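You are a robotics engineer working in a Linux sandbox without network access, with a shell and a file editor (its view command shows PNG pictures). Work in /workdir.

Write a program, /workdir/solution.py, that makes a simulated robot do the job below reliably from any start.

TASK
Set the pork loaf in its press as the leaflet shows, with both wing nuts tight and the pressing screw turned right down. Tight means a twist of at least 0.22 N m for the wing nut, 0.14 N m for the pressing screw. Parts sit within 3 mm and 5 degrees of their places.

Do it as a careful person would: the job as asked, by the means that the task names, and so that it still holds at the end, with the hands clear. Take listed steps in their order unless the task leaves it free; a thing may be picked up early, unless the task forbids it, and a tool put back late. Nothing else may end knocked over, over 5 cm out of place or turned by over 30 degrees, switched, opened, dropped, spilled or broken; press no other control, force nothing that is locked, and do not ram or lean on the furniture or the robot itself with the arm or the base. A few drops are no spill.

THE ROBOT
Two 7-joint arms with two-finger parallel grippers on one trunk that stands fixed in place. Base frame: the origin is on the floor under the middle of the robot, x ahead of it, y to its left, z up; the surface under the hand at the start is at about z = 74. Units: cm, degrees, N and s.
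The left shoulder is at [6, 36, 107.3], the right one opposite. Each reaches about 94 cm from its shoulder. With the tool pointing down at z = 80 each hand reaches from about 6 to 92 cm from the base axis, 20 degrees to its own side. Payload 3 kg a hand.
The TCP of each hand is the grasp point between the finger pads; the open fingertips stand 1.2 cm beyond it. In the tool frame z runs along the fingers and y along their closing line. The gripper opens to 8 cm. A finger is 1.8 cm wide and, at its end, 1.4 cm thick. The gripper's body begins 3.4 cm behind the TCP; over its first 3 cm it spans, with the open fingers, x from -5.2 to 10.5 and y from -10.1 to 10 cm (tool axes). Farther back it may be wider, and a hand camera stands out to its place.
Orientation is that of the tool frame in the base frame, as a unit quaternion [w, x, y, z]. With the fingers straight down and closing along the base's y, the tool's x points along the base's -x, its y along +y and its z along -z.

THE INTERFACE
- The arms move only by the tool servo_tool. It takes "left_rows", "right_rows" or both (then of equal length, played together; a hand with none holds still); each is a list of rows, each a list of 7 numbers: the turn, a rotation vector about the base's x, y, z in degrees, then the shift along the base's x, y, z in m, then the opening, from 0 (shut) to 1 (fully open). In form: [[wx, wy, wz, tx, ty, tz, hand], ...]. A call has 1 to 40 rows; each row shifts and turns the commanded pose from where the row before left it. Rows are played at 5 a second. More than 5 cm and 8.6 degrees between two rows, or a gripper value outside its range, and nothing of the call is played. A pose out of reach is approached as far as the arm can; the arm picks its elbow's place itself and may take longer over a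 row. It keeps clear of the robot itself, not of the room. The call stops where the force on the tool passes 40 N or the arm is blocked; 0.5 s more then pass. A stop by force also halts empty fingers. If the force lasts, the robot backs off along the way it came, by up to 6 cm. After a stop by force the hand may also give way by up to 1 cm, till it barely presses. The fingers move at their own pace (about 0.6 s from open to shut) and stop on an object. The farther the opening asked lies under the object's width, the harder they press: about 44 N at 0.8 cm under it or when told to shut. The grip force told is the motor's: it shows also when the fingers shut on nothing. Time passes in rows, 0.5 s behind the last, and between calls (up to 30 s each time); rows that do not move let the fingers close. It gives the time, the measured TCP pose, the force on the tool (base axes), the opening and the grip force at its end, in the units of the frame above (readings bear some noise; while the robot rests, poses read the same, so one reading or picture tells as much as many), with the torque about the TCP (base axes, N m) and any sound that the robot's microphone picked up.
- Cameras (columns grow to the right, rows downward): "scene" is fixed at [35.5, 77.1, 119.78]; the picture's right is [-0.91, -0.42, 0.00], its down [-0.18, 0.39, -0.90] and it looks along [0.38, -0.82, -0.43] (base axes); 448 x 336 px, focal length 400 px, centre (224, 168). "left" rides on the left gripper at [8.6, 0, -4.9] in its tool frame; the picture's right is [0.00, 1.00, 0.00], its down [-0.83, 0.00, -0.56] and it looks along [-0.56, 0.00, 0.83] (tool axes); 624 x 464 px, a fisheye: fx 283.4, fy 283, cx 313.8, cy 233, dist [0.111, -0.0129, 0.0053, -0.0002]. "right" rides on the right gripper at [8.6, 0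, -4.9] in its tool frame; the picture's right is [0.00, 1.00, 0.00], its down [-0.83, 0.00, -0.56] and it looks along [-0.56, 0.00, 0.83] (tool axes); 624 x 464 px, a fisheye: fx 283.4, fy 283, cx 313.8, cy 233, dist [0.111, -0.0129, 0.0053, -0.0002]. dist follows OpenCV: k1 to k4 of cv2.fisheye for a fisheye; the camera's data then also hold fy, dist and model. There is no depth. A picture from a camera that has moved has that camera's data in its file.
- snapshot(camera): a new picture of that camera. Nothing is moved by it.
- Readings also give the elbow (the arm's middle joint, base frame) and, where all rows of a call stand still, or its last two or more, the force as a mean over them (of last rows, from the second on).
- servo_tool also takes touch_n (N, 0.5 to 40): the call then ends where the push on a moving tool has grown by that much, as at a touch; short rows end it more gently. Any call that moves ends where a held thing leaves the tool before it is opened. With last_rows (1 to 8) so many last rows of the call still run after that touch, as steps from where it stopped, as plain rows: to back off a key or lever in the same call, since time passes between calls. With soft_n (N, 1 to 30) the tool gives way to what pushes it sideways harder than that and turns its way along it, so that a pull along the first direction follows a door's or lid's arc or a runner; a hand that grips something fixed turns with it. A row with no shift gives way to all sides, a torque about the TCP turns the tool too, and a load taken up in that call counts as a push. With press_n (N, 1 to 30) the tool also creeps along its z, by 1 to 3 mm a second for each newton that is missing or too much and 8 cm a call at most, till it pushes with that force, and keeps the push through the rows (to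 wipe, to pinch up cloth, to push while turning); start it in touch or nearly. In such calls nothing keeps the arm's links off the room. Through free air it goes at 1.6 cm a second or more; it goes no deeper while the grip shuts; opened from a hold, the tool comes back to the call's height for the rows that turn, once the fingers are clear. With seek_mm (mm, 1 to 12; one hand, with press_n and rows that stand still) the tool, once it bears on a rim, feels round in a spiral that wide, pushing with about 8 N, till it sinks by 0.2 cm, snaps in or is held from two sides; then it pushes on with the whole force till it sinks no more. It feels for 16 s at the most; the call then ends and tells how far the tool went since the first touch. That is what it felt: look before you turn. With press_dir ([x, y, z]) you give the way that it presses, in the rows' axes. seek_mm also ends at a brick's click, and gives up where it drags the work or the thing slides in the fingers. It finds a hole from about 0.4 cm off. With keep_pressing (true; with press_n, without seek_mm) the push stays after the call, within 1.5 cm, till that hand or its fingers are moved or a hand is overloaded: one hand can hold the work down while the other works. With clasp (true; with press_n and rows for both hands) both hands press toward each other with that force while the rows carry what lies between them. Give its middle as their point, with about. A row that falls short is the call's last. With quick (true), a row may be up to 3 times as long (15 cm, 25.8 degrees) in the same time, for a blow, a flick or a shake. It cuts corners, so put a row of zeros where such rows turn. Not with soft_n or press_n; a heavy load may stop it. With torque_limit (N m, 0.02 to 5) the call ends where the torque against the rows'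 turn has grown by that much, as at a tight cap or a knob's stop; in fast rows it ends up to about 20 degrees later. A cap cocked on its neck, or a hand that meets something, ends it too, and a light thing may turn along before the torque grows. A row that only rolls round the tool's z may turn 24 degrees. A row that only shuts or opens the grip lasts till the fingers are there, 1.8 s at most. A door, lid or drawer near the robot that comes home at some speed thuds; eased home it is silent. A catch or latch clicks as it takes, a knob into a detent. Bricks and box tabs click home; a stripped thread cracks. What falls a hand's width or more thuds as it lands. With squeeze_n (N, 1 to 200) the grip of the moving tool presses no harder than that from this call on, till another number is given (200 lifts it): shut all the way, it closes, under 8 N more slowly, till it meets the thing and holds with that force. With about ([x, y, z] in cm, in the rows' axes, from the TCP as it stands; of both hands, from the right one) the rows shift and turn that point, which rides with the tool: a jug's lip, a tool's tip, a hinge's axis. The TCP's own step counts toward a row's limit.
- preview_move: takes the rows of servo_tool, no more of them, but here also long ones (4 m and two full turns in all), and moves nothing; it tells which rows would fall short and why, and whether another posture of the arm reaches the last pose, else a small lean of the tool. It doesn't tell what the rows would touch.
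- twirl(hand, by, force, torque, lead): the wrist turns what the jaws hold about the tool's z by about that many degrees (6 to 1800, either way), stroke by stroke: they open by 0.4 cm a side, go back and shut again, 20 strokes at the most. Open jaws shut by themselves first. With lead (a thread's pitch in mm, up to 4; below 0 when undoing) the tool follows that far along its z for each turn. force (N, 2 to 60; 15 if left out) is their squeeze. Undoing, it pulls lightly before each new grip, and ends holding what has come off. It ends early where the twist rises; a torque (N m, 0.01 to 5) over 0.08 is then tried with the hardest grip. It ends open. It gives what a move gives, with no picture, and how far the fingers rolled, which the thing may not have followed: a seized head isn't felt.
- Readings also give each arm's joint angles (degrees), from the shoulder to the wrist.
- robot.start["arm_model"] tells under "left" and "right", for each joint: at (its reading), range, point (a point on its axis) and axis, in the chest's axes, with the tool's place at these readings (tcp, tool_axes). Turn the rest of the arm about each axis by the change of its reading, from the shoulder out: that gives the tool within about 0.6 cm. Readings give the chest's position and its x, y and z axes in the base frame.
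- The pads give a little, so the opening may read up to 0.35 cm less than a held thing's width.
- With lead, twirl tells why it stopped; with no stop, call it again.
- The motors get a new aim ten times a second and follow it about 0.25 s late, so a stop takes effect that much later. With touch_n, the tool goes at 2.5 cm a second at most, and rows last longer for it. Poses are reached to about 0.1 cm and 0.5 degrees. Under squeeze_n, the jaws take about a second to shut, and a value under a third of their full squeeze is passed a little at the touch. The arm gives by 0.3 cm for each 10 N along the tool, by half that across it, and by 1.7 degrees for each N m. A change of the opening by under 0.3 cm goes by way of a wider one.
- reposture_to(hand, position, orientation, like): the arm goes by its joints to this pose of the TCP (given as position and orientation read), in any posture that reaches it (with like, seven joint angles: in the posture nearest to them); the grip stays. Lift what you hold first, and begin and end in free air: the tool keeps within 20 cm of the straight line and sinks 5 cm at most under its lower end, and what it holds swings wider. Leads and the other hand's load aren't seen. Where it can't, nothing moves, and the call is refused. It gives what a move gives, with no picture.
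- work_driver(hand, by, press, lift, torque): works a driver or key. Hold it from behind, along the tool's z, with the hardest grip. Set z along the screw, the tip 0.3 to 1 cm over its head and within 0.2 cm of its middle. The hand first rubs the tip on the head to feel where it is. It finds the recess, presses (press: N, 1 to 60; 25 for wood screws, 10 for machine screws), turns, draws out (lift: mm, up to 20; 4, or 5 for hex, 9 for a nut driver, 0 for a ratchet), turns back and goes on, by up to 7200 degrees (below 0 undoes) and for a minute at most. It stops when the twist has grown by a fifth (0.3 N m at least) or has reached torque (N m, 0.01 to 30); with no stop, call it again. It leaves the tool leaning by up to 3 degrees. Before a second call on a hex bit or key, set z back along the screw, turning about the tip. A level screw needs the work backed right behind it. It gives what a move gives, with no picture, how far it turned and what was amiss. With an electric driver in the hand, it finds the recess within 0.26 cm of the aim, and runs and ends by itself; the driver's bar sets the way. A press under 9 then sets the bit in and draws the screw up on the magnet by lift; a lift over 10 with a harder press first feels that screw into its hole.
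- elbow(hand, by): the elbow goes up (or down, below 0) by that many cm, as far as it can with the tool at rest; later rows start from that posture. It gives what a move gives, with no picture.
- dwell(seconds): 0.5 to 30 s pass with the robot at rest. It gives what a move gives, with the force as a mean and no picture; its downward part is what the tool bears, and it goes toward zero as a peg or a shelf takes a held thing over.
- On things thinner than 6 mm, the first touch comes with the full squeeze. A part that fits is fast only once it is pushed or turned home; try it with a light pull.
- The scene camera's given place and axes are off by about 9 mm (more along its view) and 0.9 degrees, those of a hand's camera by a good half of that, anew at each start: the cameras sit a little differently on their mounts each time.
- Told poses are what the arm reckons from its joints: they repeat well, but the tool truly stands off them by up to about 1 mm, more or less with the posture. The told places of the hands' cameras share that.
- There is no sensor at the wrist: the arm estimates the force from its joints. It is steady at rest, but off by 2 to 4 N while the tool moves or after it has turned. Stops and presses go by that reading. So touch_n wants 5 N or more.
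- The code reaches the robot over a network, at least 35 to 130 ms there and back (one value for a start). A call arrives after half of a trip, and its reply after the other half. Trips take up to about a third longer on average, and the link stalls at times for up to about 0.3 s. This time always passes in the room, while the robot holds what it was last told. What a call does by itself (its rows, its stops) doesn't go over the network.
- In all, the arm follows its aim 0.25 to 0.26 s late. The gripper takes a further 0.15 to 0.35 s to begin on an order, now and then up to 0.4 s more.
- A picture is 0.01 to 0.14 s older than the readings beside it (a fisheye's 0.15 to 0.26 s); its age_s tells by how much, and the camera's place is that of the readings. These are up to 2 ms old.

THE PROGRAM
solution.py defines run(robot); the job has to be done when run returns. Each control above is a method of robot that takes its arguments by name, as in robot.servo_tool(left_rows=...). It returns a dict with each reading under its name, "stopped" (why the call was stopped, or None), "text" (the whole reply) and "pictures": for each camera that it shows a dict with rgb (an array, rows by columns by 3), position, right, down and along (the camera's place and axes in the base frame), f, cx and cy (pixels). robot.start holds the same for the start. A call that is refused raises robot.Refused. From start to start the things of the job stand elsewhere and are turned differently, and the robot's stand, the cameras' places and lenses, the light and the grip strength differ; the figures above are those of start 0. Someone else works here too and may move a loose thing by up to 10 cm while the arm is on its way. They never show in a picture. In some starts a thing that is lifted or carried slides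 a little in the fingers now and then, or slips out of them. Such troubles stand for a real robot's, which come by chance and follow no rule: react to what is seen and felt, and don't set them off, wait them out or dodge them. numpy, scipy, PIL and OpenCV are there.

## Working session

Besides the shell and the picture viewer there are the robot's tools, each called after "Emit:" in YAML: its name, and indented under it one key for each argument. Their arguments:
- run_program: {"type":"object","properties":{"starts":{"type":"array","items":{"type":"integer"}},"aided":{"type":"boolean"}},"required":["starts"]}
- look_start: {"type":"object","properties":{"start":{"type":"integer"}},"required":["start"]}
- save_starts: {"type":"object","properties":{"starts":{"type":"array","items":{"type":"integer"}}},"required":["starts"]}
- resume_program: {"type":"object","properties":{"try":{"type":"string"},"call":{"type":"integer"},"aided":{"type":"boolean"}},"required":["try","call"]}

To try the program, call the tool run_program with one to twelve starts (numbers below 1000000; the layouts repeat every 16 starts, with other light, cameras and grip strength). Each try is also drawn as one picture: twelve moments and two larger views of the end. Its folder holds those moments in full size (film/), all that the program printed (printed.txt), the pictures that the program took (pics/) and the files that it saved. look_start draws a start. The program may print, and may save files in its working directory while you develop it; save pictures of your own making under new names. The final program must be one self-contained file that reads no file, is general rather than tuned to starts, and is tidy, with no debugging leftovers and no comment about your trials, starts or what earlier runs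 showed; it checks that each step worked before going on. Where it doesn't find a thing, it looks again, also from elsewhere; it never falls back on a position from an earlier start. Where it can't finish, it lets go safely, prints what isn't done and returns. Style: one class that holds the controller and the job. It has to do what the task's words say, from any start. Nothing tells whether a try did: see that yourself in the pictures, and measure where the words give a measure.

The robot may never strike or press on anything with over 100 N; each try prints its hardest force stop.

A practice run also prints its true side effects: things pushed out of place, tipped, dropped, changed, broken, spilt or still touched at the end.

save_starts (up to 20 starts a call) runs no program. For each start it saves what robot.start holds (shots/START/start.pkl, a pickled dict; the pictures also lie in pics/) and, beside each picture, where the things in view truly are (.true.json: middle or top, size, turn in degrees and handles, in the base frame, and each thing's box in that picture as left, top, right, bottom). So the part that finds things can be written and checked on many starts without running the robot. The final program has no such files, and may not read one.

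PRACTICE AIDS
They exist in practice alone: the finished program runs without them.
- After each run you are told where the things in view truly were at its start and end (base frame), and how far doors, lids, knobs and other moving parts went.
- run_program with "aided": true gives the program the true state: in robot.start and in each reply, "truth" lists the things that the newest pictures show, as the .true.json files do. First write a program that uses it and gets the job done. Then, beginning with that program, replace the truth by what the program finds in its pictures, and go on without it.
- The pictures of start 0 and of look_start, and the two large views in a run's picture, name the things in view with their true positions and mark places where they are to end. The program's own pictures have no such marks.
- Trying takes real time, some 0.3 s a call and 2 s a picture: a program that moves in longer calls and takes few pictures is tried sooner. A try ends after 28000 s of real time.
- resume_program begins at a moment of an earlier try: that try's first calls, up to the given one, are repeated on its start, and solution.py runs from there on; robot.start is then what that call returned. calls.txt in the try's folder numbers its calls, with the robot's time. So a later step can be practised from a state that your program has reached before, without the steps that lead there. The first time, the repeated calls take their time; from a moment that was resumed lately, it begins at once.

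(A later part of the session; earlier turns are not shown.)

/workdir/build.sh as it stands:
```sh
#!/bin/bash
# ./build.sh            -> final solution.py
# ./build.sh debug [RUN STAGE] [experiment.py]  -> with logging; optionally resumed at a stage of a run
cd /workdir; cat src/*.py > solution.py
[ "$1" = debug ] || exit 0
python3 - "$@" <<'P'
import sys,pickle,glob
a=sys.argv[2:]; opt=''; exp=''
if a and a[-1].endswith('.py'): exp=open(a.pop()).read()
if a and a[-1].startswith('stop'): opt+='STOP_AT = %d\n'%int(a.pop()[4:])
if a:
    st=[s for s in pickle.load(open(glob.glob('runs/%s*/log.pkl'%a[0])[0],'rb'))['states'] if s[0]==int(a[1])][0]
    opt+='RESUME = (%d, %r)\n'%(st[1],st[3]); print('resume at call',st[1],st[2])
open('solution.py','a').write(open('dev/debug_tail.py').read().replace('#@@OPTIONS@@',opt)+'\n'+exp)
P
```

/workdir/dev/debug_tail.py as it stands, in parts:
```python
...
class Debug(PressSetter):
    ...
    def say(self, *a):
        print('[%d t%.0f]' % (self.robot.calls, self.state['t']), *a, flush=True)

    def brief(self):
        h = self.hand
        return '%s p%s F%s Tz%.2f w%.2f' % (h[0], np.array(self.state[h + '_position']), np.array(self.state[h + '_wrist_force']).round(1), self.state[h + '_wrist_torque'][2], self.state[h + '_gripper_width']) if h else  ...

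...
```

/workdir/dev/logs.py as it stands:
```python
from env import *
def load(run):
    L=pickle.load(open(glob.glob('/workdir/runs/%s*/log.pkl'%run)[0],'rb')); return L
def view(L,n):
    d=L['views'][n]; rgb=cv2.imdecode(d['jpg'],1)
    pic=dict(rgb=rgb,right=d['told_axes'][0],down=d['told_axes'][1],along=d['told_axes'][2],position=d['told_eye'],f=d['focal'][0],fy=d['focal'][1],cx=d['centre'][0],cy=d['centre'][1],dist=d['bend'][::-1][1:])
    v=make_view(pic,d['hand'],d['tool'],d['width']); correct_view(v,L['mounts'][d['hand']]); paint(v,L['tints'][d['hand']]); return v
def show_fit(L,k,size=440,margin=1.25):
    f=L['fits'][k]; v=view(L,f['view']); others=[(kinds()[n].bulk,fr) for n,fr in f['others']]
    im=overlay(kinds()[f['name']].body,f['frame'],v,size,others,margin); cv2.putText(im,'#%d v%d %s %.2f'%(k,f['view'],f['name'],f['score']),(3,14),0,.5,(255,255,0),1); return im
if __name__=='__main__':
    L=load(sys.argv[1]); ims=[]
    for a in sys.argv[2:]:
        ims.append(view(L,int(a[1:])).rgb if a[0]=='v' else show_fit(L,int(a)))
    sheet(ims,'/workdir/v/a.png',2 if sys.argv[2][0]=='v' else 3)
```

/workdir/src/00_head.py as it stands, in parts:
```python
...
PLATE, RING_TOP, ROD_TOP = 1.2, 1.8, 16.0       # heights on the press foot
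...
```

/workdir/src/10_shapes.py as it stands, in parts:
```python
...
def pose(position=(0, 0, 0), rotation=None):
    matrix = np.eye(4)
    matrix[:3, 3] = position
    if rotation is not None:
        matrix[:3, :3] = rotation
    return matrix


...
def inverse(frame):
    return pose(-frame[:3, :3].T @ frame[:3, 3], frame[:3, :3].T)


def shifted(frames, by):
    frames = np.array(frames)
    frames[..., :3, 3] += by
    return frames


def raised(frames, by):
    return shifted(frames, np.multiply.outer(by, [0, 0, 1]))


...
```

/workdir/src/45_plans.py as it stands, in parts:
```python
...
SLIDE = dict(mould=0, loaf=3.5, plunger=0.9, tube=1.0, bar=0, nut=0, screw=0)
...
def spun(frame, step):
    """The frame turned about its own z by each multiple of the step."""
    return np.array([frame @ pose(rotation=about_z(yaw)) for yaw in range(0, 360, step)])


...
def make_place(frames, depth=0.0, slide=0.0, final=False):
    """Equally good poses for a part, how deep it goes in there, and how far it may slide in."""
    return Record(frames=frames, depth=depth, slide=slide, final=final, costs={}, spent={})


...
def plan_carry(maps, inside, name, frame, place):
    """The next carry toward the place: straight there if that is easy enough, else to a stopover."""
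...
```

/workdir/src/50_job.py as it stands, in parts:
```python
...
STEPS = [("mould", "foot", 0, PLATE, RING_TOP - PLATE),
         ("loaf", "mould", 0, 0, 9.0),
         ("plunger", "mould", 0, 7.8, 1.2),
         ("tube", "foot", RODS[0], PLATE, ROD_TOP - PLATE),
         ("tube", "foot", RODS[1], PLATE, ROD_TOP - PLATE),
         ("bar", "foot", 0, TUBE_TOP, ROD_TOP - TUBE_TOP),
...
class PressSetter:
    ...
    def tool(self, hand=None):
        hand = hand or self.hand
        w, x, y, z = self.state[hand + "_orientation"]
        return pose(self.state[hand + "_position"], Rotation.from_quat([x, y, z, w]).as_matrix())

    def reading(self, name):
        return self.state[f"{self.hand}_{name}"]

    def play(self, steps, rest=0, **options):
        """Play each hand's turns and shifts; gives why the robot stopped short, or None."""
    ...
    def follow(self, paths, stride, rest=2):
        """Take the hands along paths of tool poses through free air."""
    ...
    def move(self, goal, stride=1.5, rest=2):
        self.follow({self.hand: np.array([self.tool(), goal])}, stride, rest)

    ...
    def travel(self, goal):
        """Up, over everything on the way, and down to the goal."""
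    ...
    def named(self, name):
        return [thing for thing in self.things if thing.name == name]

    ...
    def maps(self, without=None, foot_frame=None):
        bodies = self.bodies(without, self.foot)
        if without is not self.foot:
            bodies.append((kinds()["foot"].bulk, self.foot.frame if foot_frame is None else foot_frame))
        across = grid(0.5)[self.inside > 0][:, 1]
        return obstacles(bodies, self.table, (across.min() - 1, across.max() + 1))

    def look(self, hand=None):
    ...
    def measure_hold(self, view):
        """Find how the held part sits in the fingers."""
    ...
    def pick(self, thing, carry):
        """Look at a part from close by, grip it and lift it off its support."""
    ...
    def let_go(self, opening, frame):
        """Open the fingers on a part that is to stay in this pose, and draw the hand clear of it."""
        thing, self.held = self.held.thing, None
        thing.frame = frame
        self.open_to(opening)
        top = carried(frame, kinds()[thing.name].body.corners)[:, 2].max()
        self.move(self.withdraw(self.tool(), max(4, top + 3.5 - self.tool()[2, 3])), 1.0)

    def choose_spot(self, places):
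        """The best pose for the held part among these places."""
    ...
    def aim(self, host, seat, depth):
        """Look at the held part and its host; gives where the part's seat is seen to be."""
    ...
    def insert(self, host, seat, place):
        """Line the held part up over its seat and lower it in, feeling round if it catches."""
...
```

Emit:
run_program:
  starts: [9,2]

```text
start 9: the program ran to its end; ended at 289 s after 155 calls; force stops 0; side effects: none; picture: runs/008_start9/film.png
truly, at the start (base frame, cm): press foot middle [74.5, -3.0, 82.0], turned -94.0 degrees; steel mould middle [61.5, -4.0, 78.5], turned 106.0 degrees; wrapped pork loaf middle [72.0, 36.1, 78.7], turned 41.0 degrees; press plunger middle [56.8, 17.4, 75.5], turned 160.0 degrees; cross bar middle [70.7, -47.0, 76.0], turned -99.0 degrees; spacer tube middle [66.4, 15.5, 80.8], turned -88.0 degrees; spacer tube middle [78.3, 15.9, 80.8], turned -88.0 degrees; wing nut middle [66.7, -27.3, 75.9], turned -55.0 degrees; wing nut middle [60.7, -43.6, 75.9], turned -168.0 degrees; pressing screw middle [57.3, -21.1, 77.8], turned 104.0 degrees; bamboo board middle [72.0, 26.2, 75.9], turned -88.0 degrees; bamboo board middle [69.4, -34.4, 75.7], turned -83.0 degrees
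truly, at the end (base frame, cm): press foot middle [70.9, -2.3, 82.0], turned -96.0 degrees; steel mould middle [70.9, -2.3, 79.7], turned 50.0 degrees; press plunger middle [70.9, -2.4, 84.5], turned 83.0 degrees; cross bar middle [71.0, -2.2, 87.8], turned -96.0 degrees; spacer tube middle [70.2, -9.2, 81.2], turned -98.0 degrees; spacer tube middle [71.6, 4.7, 81.2], turned -89.0 degrees; wing nut middle [66.7, -27.3, 75.9], turned -55.0 degrees; wing nut middle [60.7, -43.6, 75.9], turned -168.0 degrees; pressing screw middle [57.3, -21.1, 77.8], turned 104.0 degrees; leaflet middle [102.2, -3.3, 87.3], turned -90.0 degrees; bamboo board middle [72.0, 26.2, 75.9], turned -88.0 degrees; bamboo board middle [69.4, -34.4, 75.7], turned -83.0 degrees
1.63 stopped in row 6 (left hand): the force on the tool changed by as much as was asked; the commanded pose now li 
      fit#57 v38 tube 0.78 d[ 0.    0.03 -0.02] r[ 0.  -0.1  0.1]
      fit#58 v38 tube 0.78 d[ 0.    0.03 -0.02] r[-0.  -0.2  0.1]
      fit#59 v38 foot 0.65 d[ 0.17 -0.18 -0.11] r[0.2 0.1 0.2]
[132 t244]    aim [71.62  4.57 75.13] hold [ 0.17  0.03 10.9 ] part [-0.01 -0.01 15.62] lean 0.4
[134 t248]    play {'touch_n': 7.0} l p[ 71.64   4.42 100.09] F[-0.1 -0.8  1.8] Tz0.06 w1.63  
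[135 t254]    play {'touch_n': 10.0} l p[71.64  4.53 87.18] F[-2.9  3.2 -0.4] Tz0.04 w1.63  
      fit#60 v39 tube 0.81 d[0.04 0.05 0.17] r[ 0.   0.1 -0.1]
      fit#61 v39 foot 0.56 d[ 0.27 -0.24 -0.03] r[ 0.3 -0.2 -0.2]
[138 t257] == stage 8 install bar
[138 t257]  pick bar right cost 0.0 lean 3 grip [0.  0.  1.4] 2.8 skew 0 final True
      fit#62 v40 bar 0.86 d[-0.08  0.05 -0.06] r[-0.1  1.  -0. ]
      fit#63 v40 nut 0.66 d[-0.07  0.05  0.06] r[ 0.5 -0.3 -0.3]
[143 t269]    play {'touch_n': 7.0} r p[ 70.5  -46.93  76.84] F[ 0.4 -1.9 -1.4] Tz-0.02 w4.33  
[144 t270]    play {} r p[ 70.52 -46.93  76.85] F[ 1.6 -4.1 -0.3] Tz-0.05 w2.76  
[145 t272]  picked r p[ 70.51 -46.9   80.81] F[ 0.6 -1.1 -2.6] Tz-0.10 w2.76
      fit#64 v41 bar 0.82 d[-0.17  0.   -0.01] r[0.2 0.4 0.3]
      fit#65 v41 bar 0.81 d[-0.17  0.   -0.01] r[0.3 0.9 0.3]
      fit#66 v41 foot 0.93 d[-0.31  0.22 -0.01] r[0.1 0.2 0.1]
[147 t278]    aim [70.74 -2.27 87.21] hold [0.01 0.16 1.39] part [ 0.08 -0.27  5.8 ] lean 0.6
      fit#67 v42 bar 0.82 d[ 0.01 -0.    0.01] r[-0.1  0.2  0.2]
      fit#68 v42 bar 0.81 d[ 0.   -0.    0.01] r[-0.   0.5  0.2]
      fit#69 v42 foot 0.93 d[-0.33  0.26 -0.02] r[0.1 0.2 0.3]
[149 t280]    aim [70.73 -2.22 87.2 ] hold [0.01 0.16 1.38] part [ 0.06 -0.01  3.69] lean 0.2
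[151 t283]    play {'touch_n': 7.0} r p[70.92 -2.23 90.67] F[ 0.2 -2.3 -2.7] Tz0.05 w2.76  
[152 t285]    play {'touch_n': 10.0} r p[70.98 -2.22 88.69] F[-2.8  0.6  3. ] Tz0.20 w2.76  
      fit#70 v43 bar 0.81 d[0.11 0.03 0.07] r[-0.2 -0.4 -0.1]
      fit#71 v43 foot 0.73 d[-0.28  0.29 -0.22] r[0.2 0.1 0.4]
Traceback (most recent call last):
  File "solution.py", line 1734, in run
    (EXPERIMENT if 'EXPERIMENT' in globals() else Debug.run)(job)
    ~~~~~~~~~~~~~~~~~~~~~~~~~~~~~~~~~~~~~~~~~~~~~~~~~~~~~~~~^^^^^
  File "solution.py", line 1625, in run
    thing = self.persist(self.install, *step)
  File "solution.py", line 1717, in persist
    raise SystemExit
SystemExit

[155 t289] end, cpu 45

start 2: the program ran to its end; ended at 532 s after 319 calls; force stops 0; side effects: none; picture: runs/008_start2/film.png
truly, at the start (base frame, cm): press foot middle [68.7, -2.9, 82.0], turned 168.0 degrees; steel mould middle [55.2, 32.2, 78.5], turned -164.0 degrees; wrapped pork loaf middle [83.3, 34.8, 78.7], turned -171.0 degrees; press plunger middle [68.1, 36.7, 76.3], turned 133.0 degrees; cross bar middle [73.1, -46.6, 75.7], turned 105.0 degrees; spacer tube middle [66.1, 17.1, 80.8], turned -93.0 degrees; spacer tube middle [78.1, 16.5, 80.8], turned -93.0 degrees; wing nut middle [62.4, -34.4, 75.9], turned 81.0 degrees; wing nut middle [65.7, -38.7, 75.9], turned -112.0 degrees; pressing screw middle [64.6, -16.0, 77.8], turned 58.0 degrees; bamboo board middle [72.7, 27.3, 75.9], turned -93.0 degrees; bamboo board middle [72.1, -32.4, 75.7], turned -97.0 degrees; leaflet middle [99.5, 1.7, 87.3], turned -93.0 degrees
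truly, at the end (base frame, cm): press foot middle [68.7, -2.9, 82.0], turned 168.0 degrees; steel mould middle [68.8, -2.9, 79.7], turned -164.0 degrees; wrapped pork loaf middle [72.9, 2.1, 78.4], turned -174.0 degrees; press plunger middle [68.1, 36.7, 76.3], turned 133.0 degrees; cross bar middle [73.1, -46.6, 75.7], turned 105.0 degrees; spacer tube middle [66.1, 17.1, 80.8], turned -93.0 degrees; spacer tube middle [78.1, 16.5, 80.8], turned -93.0 degrees; wing nut middle [62.4, -34.4, 75.9], turned 81.0 degrees; wing nut middle [65.7, -38.7, 75.9], turned -112.0 degrees; pressing screw middle [64.6, -16.0, 77.8], turned 58.0 degrees; bamboo board middle [72.1, -32.4, 75.7], turned -97.0 degrees; bamboo board middle [72.7, 27.3, 75.9], turned -93.0 degrees; leaflet middle [99.5, 1.7, 87.3], turned -93.0 degrees
not found yet: loaf
not found yet: loaf
not found yet: loaf
[146 t246] survey 19s table 73.94 boa[72.7 27.2 74.5] boa[ 72.1 -32.4  74.5] lea[99.6  1.7 87.2] foo[68.7 -2.9 81.9] bar[ 73.1 -46.6  75.7]T2 tub[78.1 16.5 80.7] tub[66.1 17.2 80.7] nut[ 65.6 -38.7  75.9] nut[ 62.3 -34.4  75.9] scr[ 64.5 -16.   77.7] plu[68.1 36.7 76.2] rac[ 72.9 -31.8  76. ]
trouble: no loaf is seen that a hand can take
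not found yet: loaf
[194 t322] survey 11s table 73.94 boa[72.7 27.2 74.5] boa[ 72.1 -32.3  74.5] lea[99.5  1.7 87.5] foo[68.7 -2.9 81.9] bar[ 73.1 -46.6  75.8]T2 loa[72.7  3.2 78. ]T16 tub[78.1 16.5 80.7] tub[66.1 17.1 80.7] nut[ 65.7 -38.7  75.9] nut[ 62.4 -34.4  75.9] scr[ 64.5 -16.   77.7] plu[68.1 36.7 76.2] rac[ 72.9 -31.8  76. ]
[194 t322]  pick loaf left cost 3.5 lean 5 grip [0. 0. 7.] 4.84 skew 0 final True
      fit#30 v95 loaf 0.24 d[-0.05 -0.03 -0.05] r[-1.3  0.1 -2.4]
trouble: things near the loaf are not where they were
not found yet: loaf
[245 t409] survey 11s table 73.94 boa[72.7 27.2 74.5] boa[ 72.1 -32.4  74.5] lea[99.6  1.7 87.5] foo[68.7 -2.9 81.9] bar[ 73.1 -46.6  75.8]T2 loa[73.   2.8 77.4]T16 tub[78.1 16.5 80.7] tub[66.1 17.1 80.7] nut[ 65.6 -38.7  75.9] nut[ 62.4 -34.3  75.9] scr[ 64.6 -16.   77.7] plu[68.1 36.7 76.2] rac[ 72.9 -31.8  76. ]
[245 t409]  pick loaf left cost 3.6 lean 10 grip [0. 0. 7.] 4.84 skew 0 final True
      fit#31 v124 loaf 0.22 d[-0.29  0.29 -0.07] r[-0.6  0.7  1. ]
trouble: things near the loaf are not where they were
not found yet: loaf
not found yet: loaf
not found yet: loaf
[319 t532] survey 16s table 73.94 boa[72.7 27.2 74.5] boa[ 72.1 -32.4  74.5] lea[99.6  1.7 87.5] foo[68.7 -2.9 81.9] bar[ 73.1 -46.6  75.7]T2 tub[78.1 16.5 80.7] tub[66.1 17.1 80.7] nut[ 65.7 -38.7  75.9] nut[ 62.4 -34.3  75.9] scr[ 64.5 -16.   77.7] plu[68.1 36.7 76.2] rac[ 72.9 -31.8  76. ]
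trouble: no loaf is seen that a hand can take
Traceback (most recent call last):
  File "solution.py", line 1734, in run
    (EXPERIMENT if 'EXPERIMENT' in globals() else Debug.run)(job)
    ~~~~~~~~~~~~~~~~~~~~~~~~~~~~~~~~~~~~~~~~~~~~~~~~~~~~~~~~^^^^^
  File "solution.py", line 1625, in run
    thing = self.persist(self.install, *step)
  File "solution.py", line 1721, in persist
    self.results[self.stage] = r = super().persist(action, *a)
                                   ~~~~~~~~~~~~~~~^^^^^^^^^^^^
  File "solution.py", line 1619, in persist
    raise Trouble("it went wrong too often")
<run_path>.Trouble: it went wrong too often

[319 t532] end, cpu 98
```

```bash
cd /workdir
grep -v "^      fit" runs/008_start9/printed.txt | cut -c1-170 | head -75; echo; head -50 runs/008_start2/printed.txt | cut -c1-200
```

```text
[0 t0] == stage 1 survey
[22 t26] survey 37s table 74.02 boa[71.9 26.1 74.6] boa[ 69.3 -34.4  74.6] lea[102.3  -3.4  87.3] foo[74.4 -3.1 82. ] bar[ 70.6 -47.   76.1]T3 loa[71.9 36.  78.7] tub[78.
[22 t26] == stage 2 slide_foot
[26 t67]    play {'touch_n': 10.0} r p[74.36 -2.98 78.02] F[ 0.8  0.1 -0.1] Tz0.07 w8.00  
[28 t71]    play {'touch_n': 7.0} r p[74.57 -2.93 76.42] F[-1.5 -1.2  0.8] Tz-0.10 w8.00  
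[30 t73]    play {} r p[74.52 -2.97 76.47] F[ 2.4 -1.4  3.4] Tz-0.03 w7.00  
[31 t76]    play {} r p[70.87 -2.32 76.44] F[ 8.5 -5.3  1.1] Tz0.21 w6.96  
[34 t80] == stage 3 install mould
[34 t80]  pick mould left cost 0.0 lean 0 grip [0.  0.  7.3] 5.76 skew 0 final True
[39 t93]    play {'touch_n': 7.0} l p[61.53 -3.95 81.27] F[ 0.  -0.8  0.3] Tz0.07 w7.30  
[40 t95]    play {} l p[61.51 -3.97 81.26] F[-0.5  0.1 -0.9] Tz0.06 w5.74  
[41 t97]  picked l p[61.52 -3.92 85.26] F[ 0.6  1.7 -5.5] Tz-0.13 w5.74
[43 t100]    aim [70.84 -2.38 75.13] hold [-0.06  0.06  7.14] part [0.05 0.2  3.82] lean 0.0
[45 t102]    aim [70.83 -2.35 75.12] hold [-0.01  0.02  7.12] part [-0.04 -0.06  1.53] lean 0.1
[47 t105]    play {'touch_n': 7.0} l p[70.85 -2.36 82.47] F[ 2.   0.9 -1.8] Tz0.14 w5.74 stopped in row 9 (left hand): the force on the tool changed by as much as was ask
[50 t109] == stage 4 install loaf
[50 t109]  pick loaf left cost 1.3 lean 0 grip [0. 0. 7.] 4.84 skew 0 final True
[54 t117]    play {'touch_n': 7.0} l p[72.04 36.04 81.79] F[-0.7  1.4  3.2] Tz-0.06 w6.34  
[55 t119]    play {} l p[72.03 36.02 81.8 ] F[-0.6  0.5  3.3] Tz-0.09 w4.72  
[56 t121]  picked l p[72.01 36.03 85.78] F[-0.7  1.5  0. ] Tz-0.09 w4.72
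[58 t126]    aim [70.91 -2.29 75.21] hold [0.04 0.04 6.91] part [ 0.06  0.02 11.96] lean 0.6
[60 t128]    aim [70.86 -2.42 75.23] hold [0.01 0.04 6.92] part [-0.    0.02  9.91] lean 0.1
[62 t131]    play {'touch_n': 7.0} l p[70.8  -2.39 90.38] F[-1.5  0.4  1.1] Tz0.09 w4.68  
[63 t134]    play {'touch_n': 10.0} l p[70.79 -2.39 85.58] F[-0.3  0.  -1.7] Tz-0.01 w4.68  
[66 t137] == stage 5 install plunger
[66 t137]  pick plunger left cost 0.0 lean 0 grip [0.   0.   2.75] 1.8 skew 0 final True
[70 t145]    play {'touch_n': 7.0} l p[56.91 17.35 76.84] F[2.2 1.2 1.7] Tz-0.21 w3.29  
[71 t146]    play {} l p[56.86 17.27 76.83] F[ 2.1 -0.2  1.1] Tz-0.07 w1.71  
[72 t148]  picked l p[56.86 17.31 80.79] F[ 1.6 -1.3 -1.1] Tz-0.07 w1.71
[74 t152]    aim [70.86 -2.41 83.09] hold [0.13 0.08 2.72] part [0.02 0.1  4.15] lean 0.4
[76 t154]    aim [70.9  -2.42 83.07] hold [0.16 0.07 2.75] part [0.02 0.02 2.15] lean 0.2
[78 t158]    play {'touch_n': 7.0} l p[70.77 -2.46 86.27] F[0.9 0.1 1.5] Tz0.01 w1.71  
[79 t158]    play {'touch_n': 10.0} l p[70.81 -2.48 85.85] F[-1.4  1.3  1.3] Tz0.25 w1.71  
[82 t162] == stage 6 install tube
[82 t162]  pick tube right cost 1.4 lean 0 grip [ 0.  0. 11.] 1.78 skew 0 final True
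[87 t177]    play {'touch_n': 7.0} r p[66.15 15.59 85.81] F[-1.2 -1.1  1.6] Tz-0.20 w3.29  
[88 t178]    play {} r p[66.25 15.58 85.83] F[-0.2 -2.2  0.6] Tz-0.37 w1.74  
[89 t180]  picked r p[66.21 15.59 89.85] F[-1.1 -0.4  0. ] Tz-0.39 w1.74
[91 t184]    aim [70.12 -9.14 75.14] hold [-0.04  0.13 10.91] part [-0.02 -0.16 18.01] lean 0.7
[93 t186]    aim [70.21 -9.15 75.13] hold [-0.1   0.11 10.92] part [-0.03  0.14 15.71] lean 0.3
[95 t190]    play {'touch_n': 7.0} r p[ 70.31  -9.19 100.06] F[-3.5 -0.5 -0.3] Tz0.11 w1.74  
[96 t191]    play {'touch_n': 10.0} r p[70.3  -9.17 99.41] F[ 1.3  1.5 -0.4] Tz-0.15 w1.74 stopped in row 5 (right hand): the force on the tool changed by as much as was 
[99 t194]    aim [70.18 -9.17 75.13] hold [-0.07  0.14 10.91] part [ 0.    0.02 15.74] lean 0.2
[101 t197]    play {'touch_n': 7.0} r p[ 70.38  -9.16 100.1 ] F[-1.5 -0.8  0.6] Tz0.15 w1.74  
[102 t199]    play {'touch_n': 10.0} r p[70.41 -9.16 99.39] F[ 1.1 -1.2  0.4] Tz-0.06 w1.74 stopped in row 5 (right hand): the force on the tool changed by as much as was
[105 t202]    aim [70.19 -9.18 75.15] hold [-0.03  0.22 10.88] part [-0.04 -0.07 15.67] lean 0.4
[107 t205]    play {'touch_n': 7.0} r p[ 70.35  -9.26 101.03] F[-0.9 -0.4  1.9] Tz0.01 w1.74 stopped in row 6 (right hand): the force on the tool changed by as much as wa
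[110 t207]    aim [70.12 -9.16 75.13] hold [-0.04  0.21 10.89] part [ 0.13  0.03 15.67] lean 0.3
[112 t210]    play {'touch_n': 7.0} r p[ 70.32  -9.09 100.09] F[-0.9  2.8  0.1] Tz-0.14 w1.74  
[113 t216]    play {'touch_n': 10.0} r p[70.28 -9.15 87.13] F[-1.6 -2.  -0.4] Tz0.08 w1.74  
[116 t220] == stage 7 install tube
[116 t220]  pick tube left cost 0.3 lean 0 grip [ 0.  0. 11.] 1.78 skew 0 final True
[121 t231]    play {'touch_n': 7.0} l p[78.41 15.83 85.82] F[ 2.6 -1.4  0.6] Tz-0.04 w3.30  
[122 t232]    play {} l p[78.4  15.83 85.82] F[ 1.3 -0.5  0.6] Tz-0.02 w1.63  
[123 t234]  picked l p[78.39 15.83 89.81] F[ 1.7  0.1 -2.1] Tz-0.21 w1.63
[125 t237]    aim [71.65  4.53 75.12] hold [ 0.14  0.   10.92] part [-0.22  0.36 18.  ] lean 0.3
[127 t239]    aim [71.63  4.53 75.13] hold [ 0.14  0.01 10.88] part [ 0.06 -0.   15.72] lean 0.3
[129 t242]    play {'touch_n': 7.0} l p[ 71.67   4.33 101.03] F[-0.7  0.  -0.9] Tz0.02 w1.63 stopped in row 6 (left hand): the force on the tool changed by as much as was
[132 t244]    aim [71.62  4.57 75.13] hold [ 0.17  0.03 10.9 ] part [-0.01 -0.01 15.62] lean 0.4
[134 t248]    play {'touch_n': 7.0} l p[ 71.64   4.42 100.09] F[-0.1 -0.8  1.8] Tz0.06 w1.63  
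[135 t254]    play {'touch_n': 10.0} l p[71.64  4.53 87.18] F[-2.9  3.2 -0.4] Tz0.04 w1.63  
[138 t257] == stage 8 install bar
[138 t257]  pick bar right cost 0.0 lean 3 grip [0.  0.  1.4] 2.8 skew 0 final True
[143 t269]    play {'touch_n': 7.0} r p[ 70.5  -46.93  76.84] F[ 0.4 -1.9 -1.4] Tz-0.02 w4.33  
[144 t270]    play {} r p[ 70.52 -46.93  76.85] F[ 1.6 -4.1 -0.3] Tz-0.05 w2.76  
[145 t272]  picked r p[ 70.51 -46.9   80.81] F[ 0.6 -1.1 -2.6] Tz-0.10 w2.76
[147 t278]    aim [70.74 -2.27 87.21] hold [0.01 0.16 1.39] part [ 0.08 -0.27  5.8 ] lean 0.6
[149 t280]    aim [70.73 -2.22 87.2 ] hold [0.01 0.16 1.38] part [ 0.06 -0.01  3.69] lean 0.2
[151 t283]    play {'touch_n': 7.0} r p[70.92 -2.23 90.67] F[ 0.2 -2.3 -2.7] Tz0.05 w2.76  
[152 t285]    play {'touch_n': 10.0} r p[70.98 -2.22 88.69] F[-2.8  0.6  3. ] Tz0.20 w2.76  
Traceback (most recent call last):
  File "solution.py", line 1734, in run
    (EXPERIMENT if 'EXPERIMENT' in globals() else Debug.run)(job)
    ~~~~~~~~~~~~~~~~~~~~~~~~~~~~~~~~~~~~~~~~~~~~~~~~~~~~~~~~^^^^^
  File "solution.py", line 1625, in run

[0 t0] == stage 1 survey
[22 t28] survey 34s table 73.94 boa[72.7 27.2 74.5] boa[ 72.1 -32.3  74.5] lea[99.7  1.7 87.2] foo[68.7 -2.9 81.9] bar[ 73.1 -46.6  75.8]T3 loa[83.3 34.8 78.6] tub[78.1 16.5 80.7] tub[66.1 17.1 80.7] 
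[22 t28] == stage 2 slide_foot
[22 t28] == stage 3 install mould
[22 t28]  pick mould left cost 0.0 lean 0 grip [0.  0.  7.3] 5.76 skew 0 final True
      fit#0 v14 mould 0.81 d[0.   0.03 0.15] r[-0.1  0.1  0.1]
      fit#1 v14 plunger 0.72 d[-0.01  0.03  0.12] r[-0.1  0.1  0. ]
[27 t69]    play {'touch_n': 7.0} l p[55.15 32.24 81.26] F[ 2.5 -1.4  0.1] Tz-0.03 w7.30  
[28 t71]    play {} l p[55.16 32.25 81.27] F[ 3.9 -1.2  0.4] Tz-0.08 w5.78  
[29 t73]  picked l p[55.17 32.27 85.24] F[ 2.1 -0.9 -4.5] Tz0.01 w5.78
      fit#2 v15 mould 0.85 d[0.01 0.03 0.12] r[ 0.1 -0.   0. ]
      fit#3 v15 mould 0.85 d[0.01 0.03 0.12] r[ 0.1 -0.   0. ]
      fit#4 v15 foot 0.59 d[ 0.11 -0.12 -0.15] r[-0.4 -0.1  0.1]
[31 t78]    aim [68.77 -2.97 74.99] hold [0.01 0.01 7.2 ] part [-0.06  0.12  3.84] lean 0.5
      fit#5 v16 mould 0.84 d[ 0.02 -0.02 -0.  ] r[-0.  0.  0.]
      fit#6 v16 mould 0.84 d[ 0.02 -0.02 -0.  ] r[-0.  0.  0.]
      fit#7 v16 foot 0.56 d[ 0.14 -0.12 -0.16] r[-0.2 -0.3  0.2]
[33 t80]    aim [68.79 -2.97 74.98] hold [-0.02  0.01  7.2 ] part [0.02 0.02 1.53] lean 0.3
[35 t83]    play {'touch_n': 7.0} l p[68.77 -3.03 82.99] F[-0.1 -0.6 -1.9] Tz0.01 w5.78 stopped in row 5 (left hand): the force on the tool changed by as much as was asked; the commanded pose now li 
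      fit#8 v17 mould 0.83 d[-0.03  0.02 -0.03] r[0.  0.1 0. ]
      fit#9 v17 mould 0.83 d[-0.03  0.02 -0.03] r[0.  0.1 0. ]
      fit#10 v17 foot 0.58 d[ 0.14 -0.12 -0.15] r[-0.3 -0.3  0.1]
[38 t86]    aim [68.8  -2.97 74.99] hold [0.01 0.   7.23] part [ 0.04 -0.01  1.47] lean 0.2
[40 t89]    play {'touch_n': 7.0} l p[68.82 -2.93 82.98] F[-0.7 -0.5 -2.8] Tz0.07 w5.78 stopped in row 6 (left hand): the force on the tool changed by as much as was asked; the commanded pose now li 
      fit#11 v18 mould 0.84 d[-0.    0.    0.03] r[ 0.1 -0.   0. ]
      fit#12 v18 mould 0.84 d[-0.    0.    0.03] r[ 0.1 -0.   0. ]
      fit#13 v18 foot 0.55 d[ 0.14 -0.15 -0.16] r[ 0.1 -0.2  0.6]
[43 t91]    aim [68.8  -3.01 74.98] hold [0.02 0.   7.21] part [0.01 0.03 1.48] lean 0.1
[45 t94]    play {'touch_n': 7.0} l p[68.83 -3.07 82.95] F[ 0.1  0.  -2. ] Tz0.10 w5.78 stopped in row 6 (left hand): the force on the tool changed by as much as was asked; the commanded pose now li 
      fit#14 v19 mould 0.82 d[ 0.   -0.02  0.02] r[-0. -0. -0.]
      fit#15 v19 mould 0.82 d[ 0.   -0.02  0.03] r[-0.  -0.1 -0. ]
      fit#16 v19 foot 0.56 d[ 0.15 -0.13 -0.13] r[0.2 0.  0.2]
[48 t97]    aim [68.82 -3.   75.01] hold [ 0.   -0.01  7.18] part [0.06 0.09 1.49] lean 0.1
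[50 t100]    play {'touch_n': 7.0} l p[68.9  -2.93 82.98] F[-1.  -1.2 -3. ] Tz-0.03 w5.78 stopped in row 6 (left hand): the force on the tool changed by as much as was asked; the commanded pose now li
      fit#17 v20 mould 0.82 d[ 0.03  0.03 -0.03] r[ 0. -0. -0.]
      fit#18 v20 mould 0.82 d[ 0.03  0.03 -0.03] r[ 0. -0. -0.]
      fit#19 v20 foot 0.57 d[ 0.15 -0.12 -0.14] r[-0.3 -0.4  0.3]
[53 t102]    aim [68.8  -2.97 75.  ] hold [0.   0.04 7.21] part [-0.11 -0.01  1.46] lean 0.1
[55 t106]    play {'touch_n': 7.0} l p[68.71 -3.04 82.97] F[-1.6 -0.2 -3.3] Tz0.00 w5.78 stopped in row 6 (left hand): the force on the tool changed by as much as was asked; the commanded pose now li 
      fit#20 v21 mould 0.81 d[-0.01 -0.02  0.02] r[-0.  0.  0.]
      fit#21 v21 mould 0.81 d[-0.01 -0.02  0.02] r[-0.1  0.   0.1]
      fit#22 v21 foot 0.56 d[ 0.15 -0.14 -0.14] r[ 0.2 -0.3  0.5]
[58 t108]    aim [68.81 -3.01 75.  ] hold [-0.    0.02  7.19] part [ 0.22 -0.12  1.52] lean 0.3
[60 t111]    play {'touch_n': 7.0} l p[68.9  -3.12 83.18] F[-3.1  0.1 -2.7] Tz-0.10 w5.78 stopped in row 4 (left hand): the force on the tool changed by as much as was asked; the commanded pose now li
      fit#23 v22 mould 0.82 d[-0.01 -0.01 -0.02] r[ 0.1 -0.   0.1]
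      fit#24 v22 mould 0.82 d[-0.01 -0.01 -0.02] r[ 0.1 -0.   0.1]
      fit#25 v22 foot 0.57 d[ 0.13 -0.12 -0.13] r[-0.2 -0.3  0.2]
[63 t113]    aim [68.79 -2.98 75.01] hold [-0.    0.01  7.21] part [0.01 0.15 1.48] lean 0.1
[65 t117]    play {'touch_n': 7.0} l p[68.78 -2.86 82.48] F[ 0.   0.8 -2.2] Tz-0.02 w5.78 stopped in row 9 (left hand): the force on the tool changed by as much as was asked; the commanded pose now li
      fit#26 v23 mould 0.89 d[-0.03  0.08  0.27] r[-0.2  0.  -0.1]
```

```bash
cd /workdir && sed -n 51,70p runs/008_start2/printed.txt | cut -c1-240; cd dev; python3 logs.py 008_start2 v24 v95 && python3 -c "
import cv2,numpy as np,glob
a=cv2.imread('/workdir/v/a.png'); f=sorted(glob.glob('/workdir/runs/008_start2/film/*')); print(f)
b=np.hstack([cv2.resize(cv2.imread(x),(624,464)) for x in (f[3],f[-1])]); cv2.imwrite('/workdir/v/a.png',np.vstack([a,b]))"
```

```text
      fit#27 v23 foot 0.64 d[ 0.06 -0.15 -0.07] r[-0.6  0.1 -0. ]
[68 t120] == stage 4 install loaf
[68 t120]  pick loaf left cost 1.6 lean 0 grip [0. 0. 7.] 4.84 skew 0 final True
      fit#28 v24 loaf 0.75 d[ 0.12 -0.07  0.06] r[-0.3  0.2 -0.4]
      fit#29 v24 plunger 0.75 d[0.05 0.01 0.04] r[-0.3  0.2 -0. ]
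[72 t129]    play {'touch_n': 7.0} l p[83.48 34.72 81.71] F[-0.2 -0.5  0.1] Tz0.02 w6.27  
[73 t130]    play {} l p[83.49 34.72 81.71] F[1.  0.2 0.7] Tz-0.03 w4.67  
[74 t132]  picked l p[83.48 34.72 85.73] F[ 1.7  1.4 -0.1] Tz-0.04 w4.67
[75 t137]    play {} l p[69.26 -1.99 95.64] F[-0.2 -1.9 -0.3] Tz0.01 w0.00 stopped in row 19 (left hand): the held thing left the tool; the commanded pose is now the measured one {'heard': 'thud'}
trouble: the arm was stopped: stopped in row 19 (left hand): the held thing left the tool; the commanded pose is now the measured one
not found yet: loaf
not found yet: loaf
not found yet: loaf
[146 t246] survey 19s table 73.94 boa[72.7 27.2 74.5] boa[ 72.1 -32.4  74.5] lea[99.6  1.7 87.2] foo[68.7 -2.9 81.9] bar[ 73.1 -46.6  75.7]T2 tub[78.1 16.5 80.7] tub[66.1 17.2 80.7] nut[ 65.6 -38.7  75.9] nut[ 62.3 -34.4  75.9] scr[ 64.5 -1
trouble: no loaf is seen that a hand can take
not found yet: loaf
[194 t322] survey 11s table 73.94 boa[72.7 27.2 74.5] boa[ 72.1 -32.3  74.5] lea[99.5  1.7 87.5] foo[68.7 -2.9 81.9] bar[ 73.1 -46.6  75.8]T2 loa[72.7  3.2 78. ]T16 tub[78.1 16.5 80.7] tub[66.1 17.1 80.7] nut[ 65.7 -38.7  75.9] nut[ 62.4 -3
[194 t322]  pick loaf left cost 3.5 lean 5 grip [0. 0. 7.] 4.84 skew 0 final True
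      fit#30 v95 loaf 0.24 d[-0.05 -0.03 -0.05] r[-1.3  0.1 -2.4]
trouble: things near the loaf are not where they were
['/workdir/runs/008_start2/film/00_0s.png', '/workdir/runs/008_start2/film/01_28s.png', '/workdir/runs/008_start2/film/02_73s.png', '/workdir/runs/008_start2/film/03_94s.png', '/workdir/runs/008_start2/film/04_118s.png', '/workdir/runs/008_start2/film/05_149s.png', '/workdir/runs/008_start2/film/06_183s.png', '/workdir/runs/008_start2/film/07_230s.png', '/workdir/runs/008_start2/film/08_294s.png', '/workdir/runs/008_start2/film/09_369s.png', '/workdir/runs/008_start2/film/10_441s.png', '/workdir/runs/008_start2/film/11_532s.png']
```

View /workdir/v/a.png

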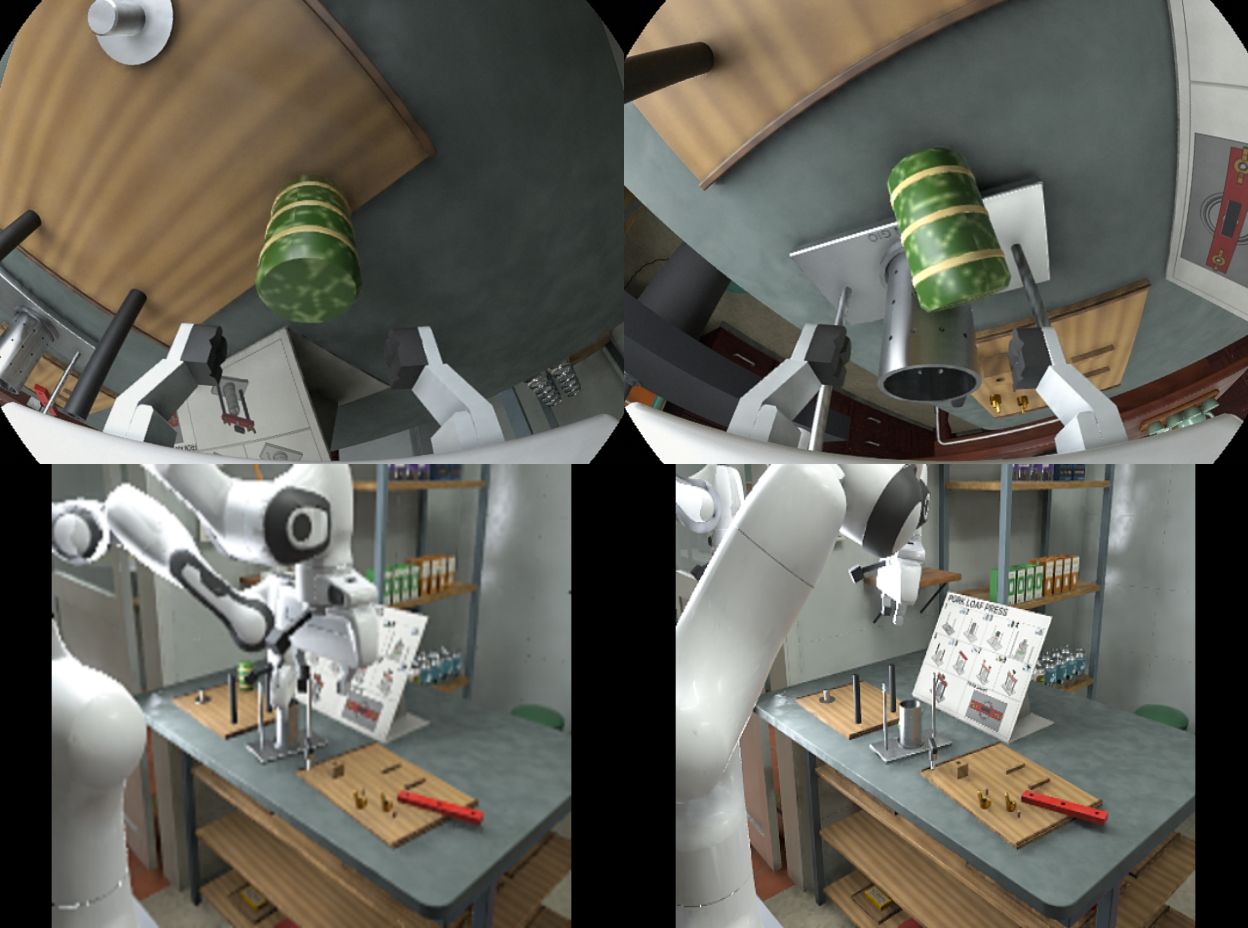

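```bash
cd /workdir && cat > dev/x_seek.py <<'E'
def EXPERIMENT(job):
    def take(name, host, x, z, depth):
        host, seat = job.named(host)[0], np.array([x, 0, z]); thing = job.named(name)[0]
        place = make_place(spun(host.frame @ pose(seat), 10), depth, SLIDE[name], True)
        job.pick(thing, plan_carry(job.maps(thing), job.inside, name, thing.frame, place))
        return host, seat, place, thing
    host, seat, place, thing = take(*STEPS[0])
    spot = job.choose_spot([place]); depth = place.depth
    job.travel(raised(spot.frame @ inverse(job.held.pose), depth + 1.5))
    point, turn = job.aim(host, seat, depth)
    for off, n, mm in (((0, 0), 10, 3), ((0.25, 0), 10, 4), ((-0.2, -0.2), 10, 4), ((0, 0.3), 6, 4)):
        job.move(pose(point + [*off, depth + 0.4], spot.frame[:3, :3]) @ inverse(job.held.pose))
        job.say('over', off, job.brief())
        job.play({job.hand: np.zeros((1, 6))}, press_n=n, seek_mm=mm, press_dir=[0, 0, -1])
        print({k: v for k, v in job.state.items() if not k.startswith(('left', 'right', 'chest', 'text', 'pict'))})
        job.move(raised(job.tool(), 1.2)); job.aim(host, seat, depth)
    job.let_go(7, job.insert(host, seat, place).frame); thing.placed = True
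    host, seat, place, thing = take(*STEPS[1])
    here = job.tool()
    for k in range(4):
        job.measure_hold(job.look()); job.say('hold', job.held.pose[:3, 3], job.brief(), job.reading('grasp_force'))
        if k == 0: job.play({job.hand: np.zeros((30, 6))})
        else: job.follow({job.hand: np.array([job.tool(), raised(here, 12), shifted(here, [-8, 0, 12]), shifted(here, [0, 0, 12]), here])}, 3.0)
E
./build.sh debug 008_start2 3 dev/x_seek.py
```

```text
resume at call 22 install mould
```

Emit:
resume_program:
  try: "008_start2"
  call: 22

```text
start 2: the program ran to its end; ended at 175 s after 73 calls; force stops 0; side effects: none; picture: runs/009_start2/film.png
truly, at the start (base frame, cm): press foot middle [68.7, -2.9, 82.0], turned 168.0 degrees; steel mould middle [55.2, 32.2, 78.5], turned -164.0 degrees; wrapped pork loaf middle [83.3, 34.8, 78.7], turned -171.0 degrees; press plunger middle [68.1, 36.7, 76.3], turned 133.0 degrees; cross bar middle [73.1, -46.6, 75.7], turned 105.0 degrees; spacer tube middle [66.1, 17.1, 80.8], turned -93.0 degrees; spacer tube middle [78.1, 16.5, 80.8], turned -93.0 degrees; wing nut middle [62.4, -34.4, 75.9], turned 81.0 degrees; wing nut middle [65.7, -38.7, 75.9], turned -112.0 degrees; pressing screw middle [64.6, -16.0, 77.8], turned 58.0 degrees; bamboo board middle [72.7, 27.3, 75.9], turned -93.0 degrees; bamboo board middle [72.1, -32.4, 75.7], turned -97.0 degrees; leaflet middle [99.5, 1.7, 87.3], turned -93.0 degrees
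truly, at the end (base frame, cm): press foot middle [68.7, -2.9, 82.0], turned 168.0 degrees; steel mould middle [68.8, -2.9, 79.7], turned -162.0 degrees; wrapped pork loaf middle [79.5, 34.9, 78.7], turned -170.0 degrees; press plunger middle [68.1, 36.7, 76.3], turned 133.0 degrees; cross bar middle [73.1, -46.6, 75.7], turned 105.0 degrees; spacer tube middle [66.1, 17.1, 80.8], turned -93.0 degrees; spacer tube middle [78.1, 16.5, 80.8], turned -93.0 degrees; wing nut middle [62.4, -34.4, 75.9], turned 81.0 degrees; wing nut middle [65.7, -38.7, 75.9], turned -112.0 degrees; pressing screw middle [64.6, -16.0, 77.8], turned 58.0 degrees; bamboo board middle [72.7, 27.3, 75.9], turned -93.0 degrees; racket charging dock middle [113.0, 54.0, 104.0], turned 0.0 degrees; leaflet middle [99.5, 1.7, 87.3], turned -93.0 degrees; bamboo board middle [72.1, -32.4, 75.7], turned -97.0 degrees; bamboo board middle [87.5, 29.5, 48.6], turned -90.0 degrees
topped in row 4 (left hand): the force on the tool changed by as much as was asked; the commanded pose now li 
      fit#38 v13 mould 0.80 d[0.01 0.01 0.03] r[-0.1 -0.1  0. ]
      fit#39 v13 mould 0.81 d[0.01 0.01 0.03] r[-0.1 -0.1 -0. ]
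      fit#40 v13 foot 0.53 d[ 0.16 -0.11 -0.12] r[0.2 0.1 0.1]
[81 t144]    aim [68.83 -2.97 75.02] hold [0.07 0.01 7.06] part [-0.14  0.13  1.51] lean 0.3
[83 t148]    play {'touch_n': 7.0} l p[68.79 -2.84 82.31] F[-0.2  1.7 -2.3] Tz-0.04 w5.76 stopped in row 9 (left hand): the force on the tool changed by as much as was asked; the commanded pose now li 
[85 t152]  pick loaf left cost 1.7 lean 0 grip [0. 0. 7.] 4.84 skew 0 final True
      fit#41 v14 loaf 0.73 d[ 0.12 -0.06  0.08] r[-0.3  0.1 -0.1]
      fit#42 v14 plunger 0.80 d[0.03 0.01 0.07] r[-0.3  0.2 -0.1]
[89 t160]    play {'touch_n': 7.0} l p[83.41 34.79 81.73] F[-0.6  0.4 -2. ] Tz0.11 w6.25  
[90 t162]    play {} l p[83.45 34.8  81.82] F[ 0.7  0.1 -1. ] Tz0.11 w4.67  
[91 t164]  picked l p[83.44 34.82 85.78] F[ 0.6  0.6 -3.6] Tz-0.03 w4.67
      fit#43 v15 loaf 0.84 d[-0.1  -0.01 -0.01] r[-0.3  0.5  0.1]
      fit#44 v15 loaf 0.84 d[-0.11 -0.01 -0.01] r[-0.3  0.6  0.2]
[92 t164] hold [ 0.05 -0.08  7.  ] l p[83.44 34.82 85.78] F[ 0.6  0.6 -3.6] Tz-0.03 w4.67 40.5
      fit#45 v16 loaf 0.84 d[-0.01 -0.    0.01] r[-0.   0.1  0.2]
      fit#46 v16 loaf 0.84 d[-0.01 -0.    0.01] r[-0.   0.1  0.2]
[94 t171] hold [ 0.05 -0.08  6.99] l p[83.44 34.82 85.81] F[ 1.1 -0.8 -3. ] Tz0.01 w4.67 40.7
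[95 t175]    play {} l p[83.52 34.81 89.81] F[ 1.4 -0.7 -2.2] Tz0.17 w0.00 stopped in row 15 (left hand): the held thing left the tool; the commanded pose is now the measured one {'heard': 'thud'}
Traceback (most recent call last):
  File "solution.py", line 1734, in run
    (EXPERIMENT if 'EXPERIMENT' in globals() else Debug.run)(job)
    ~~~~~~~~~~~~~~~~~~~~~~~~~~~~~~~~~~~~~~~~~~~~~~~~~~~~~~~~^^^^^
  File "solution.py", line 1763, in EXPERIMENT
    else: job.follow({job.hand: np.array([job.tool(), raised(here, 12), shifted(here, [-8, 0, 12]), shifted(here, [0, 0, 12]), here])}, 3.0)
          ~~~~~~~~~~^^^^^^^^^^^^^^^^^^^^^^^^^^^^^^^^^^^^^^^^^^^^^^^^^^^^^^^^^^^^^^^^^^^^^^^^^^^^^^^^^^^^^^^^^^^^^^^^^^^^^^^^^^^^^^^^^^^^^^^^
  File "solution.py", line 1168, in follow
    raise Trouble(f"the arm was stopped: {stopped}")
<run_path>.Trouble: the arm was stopped: stopped in row 15 (left hand): the held thing left the tool; the commanded pose is now the measured one

[95 t175] end, cpu 4
```

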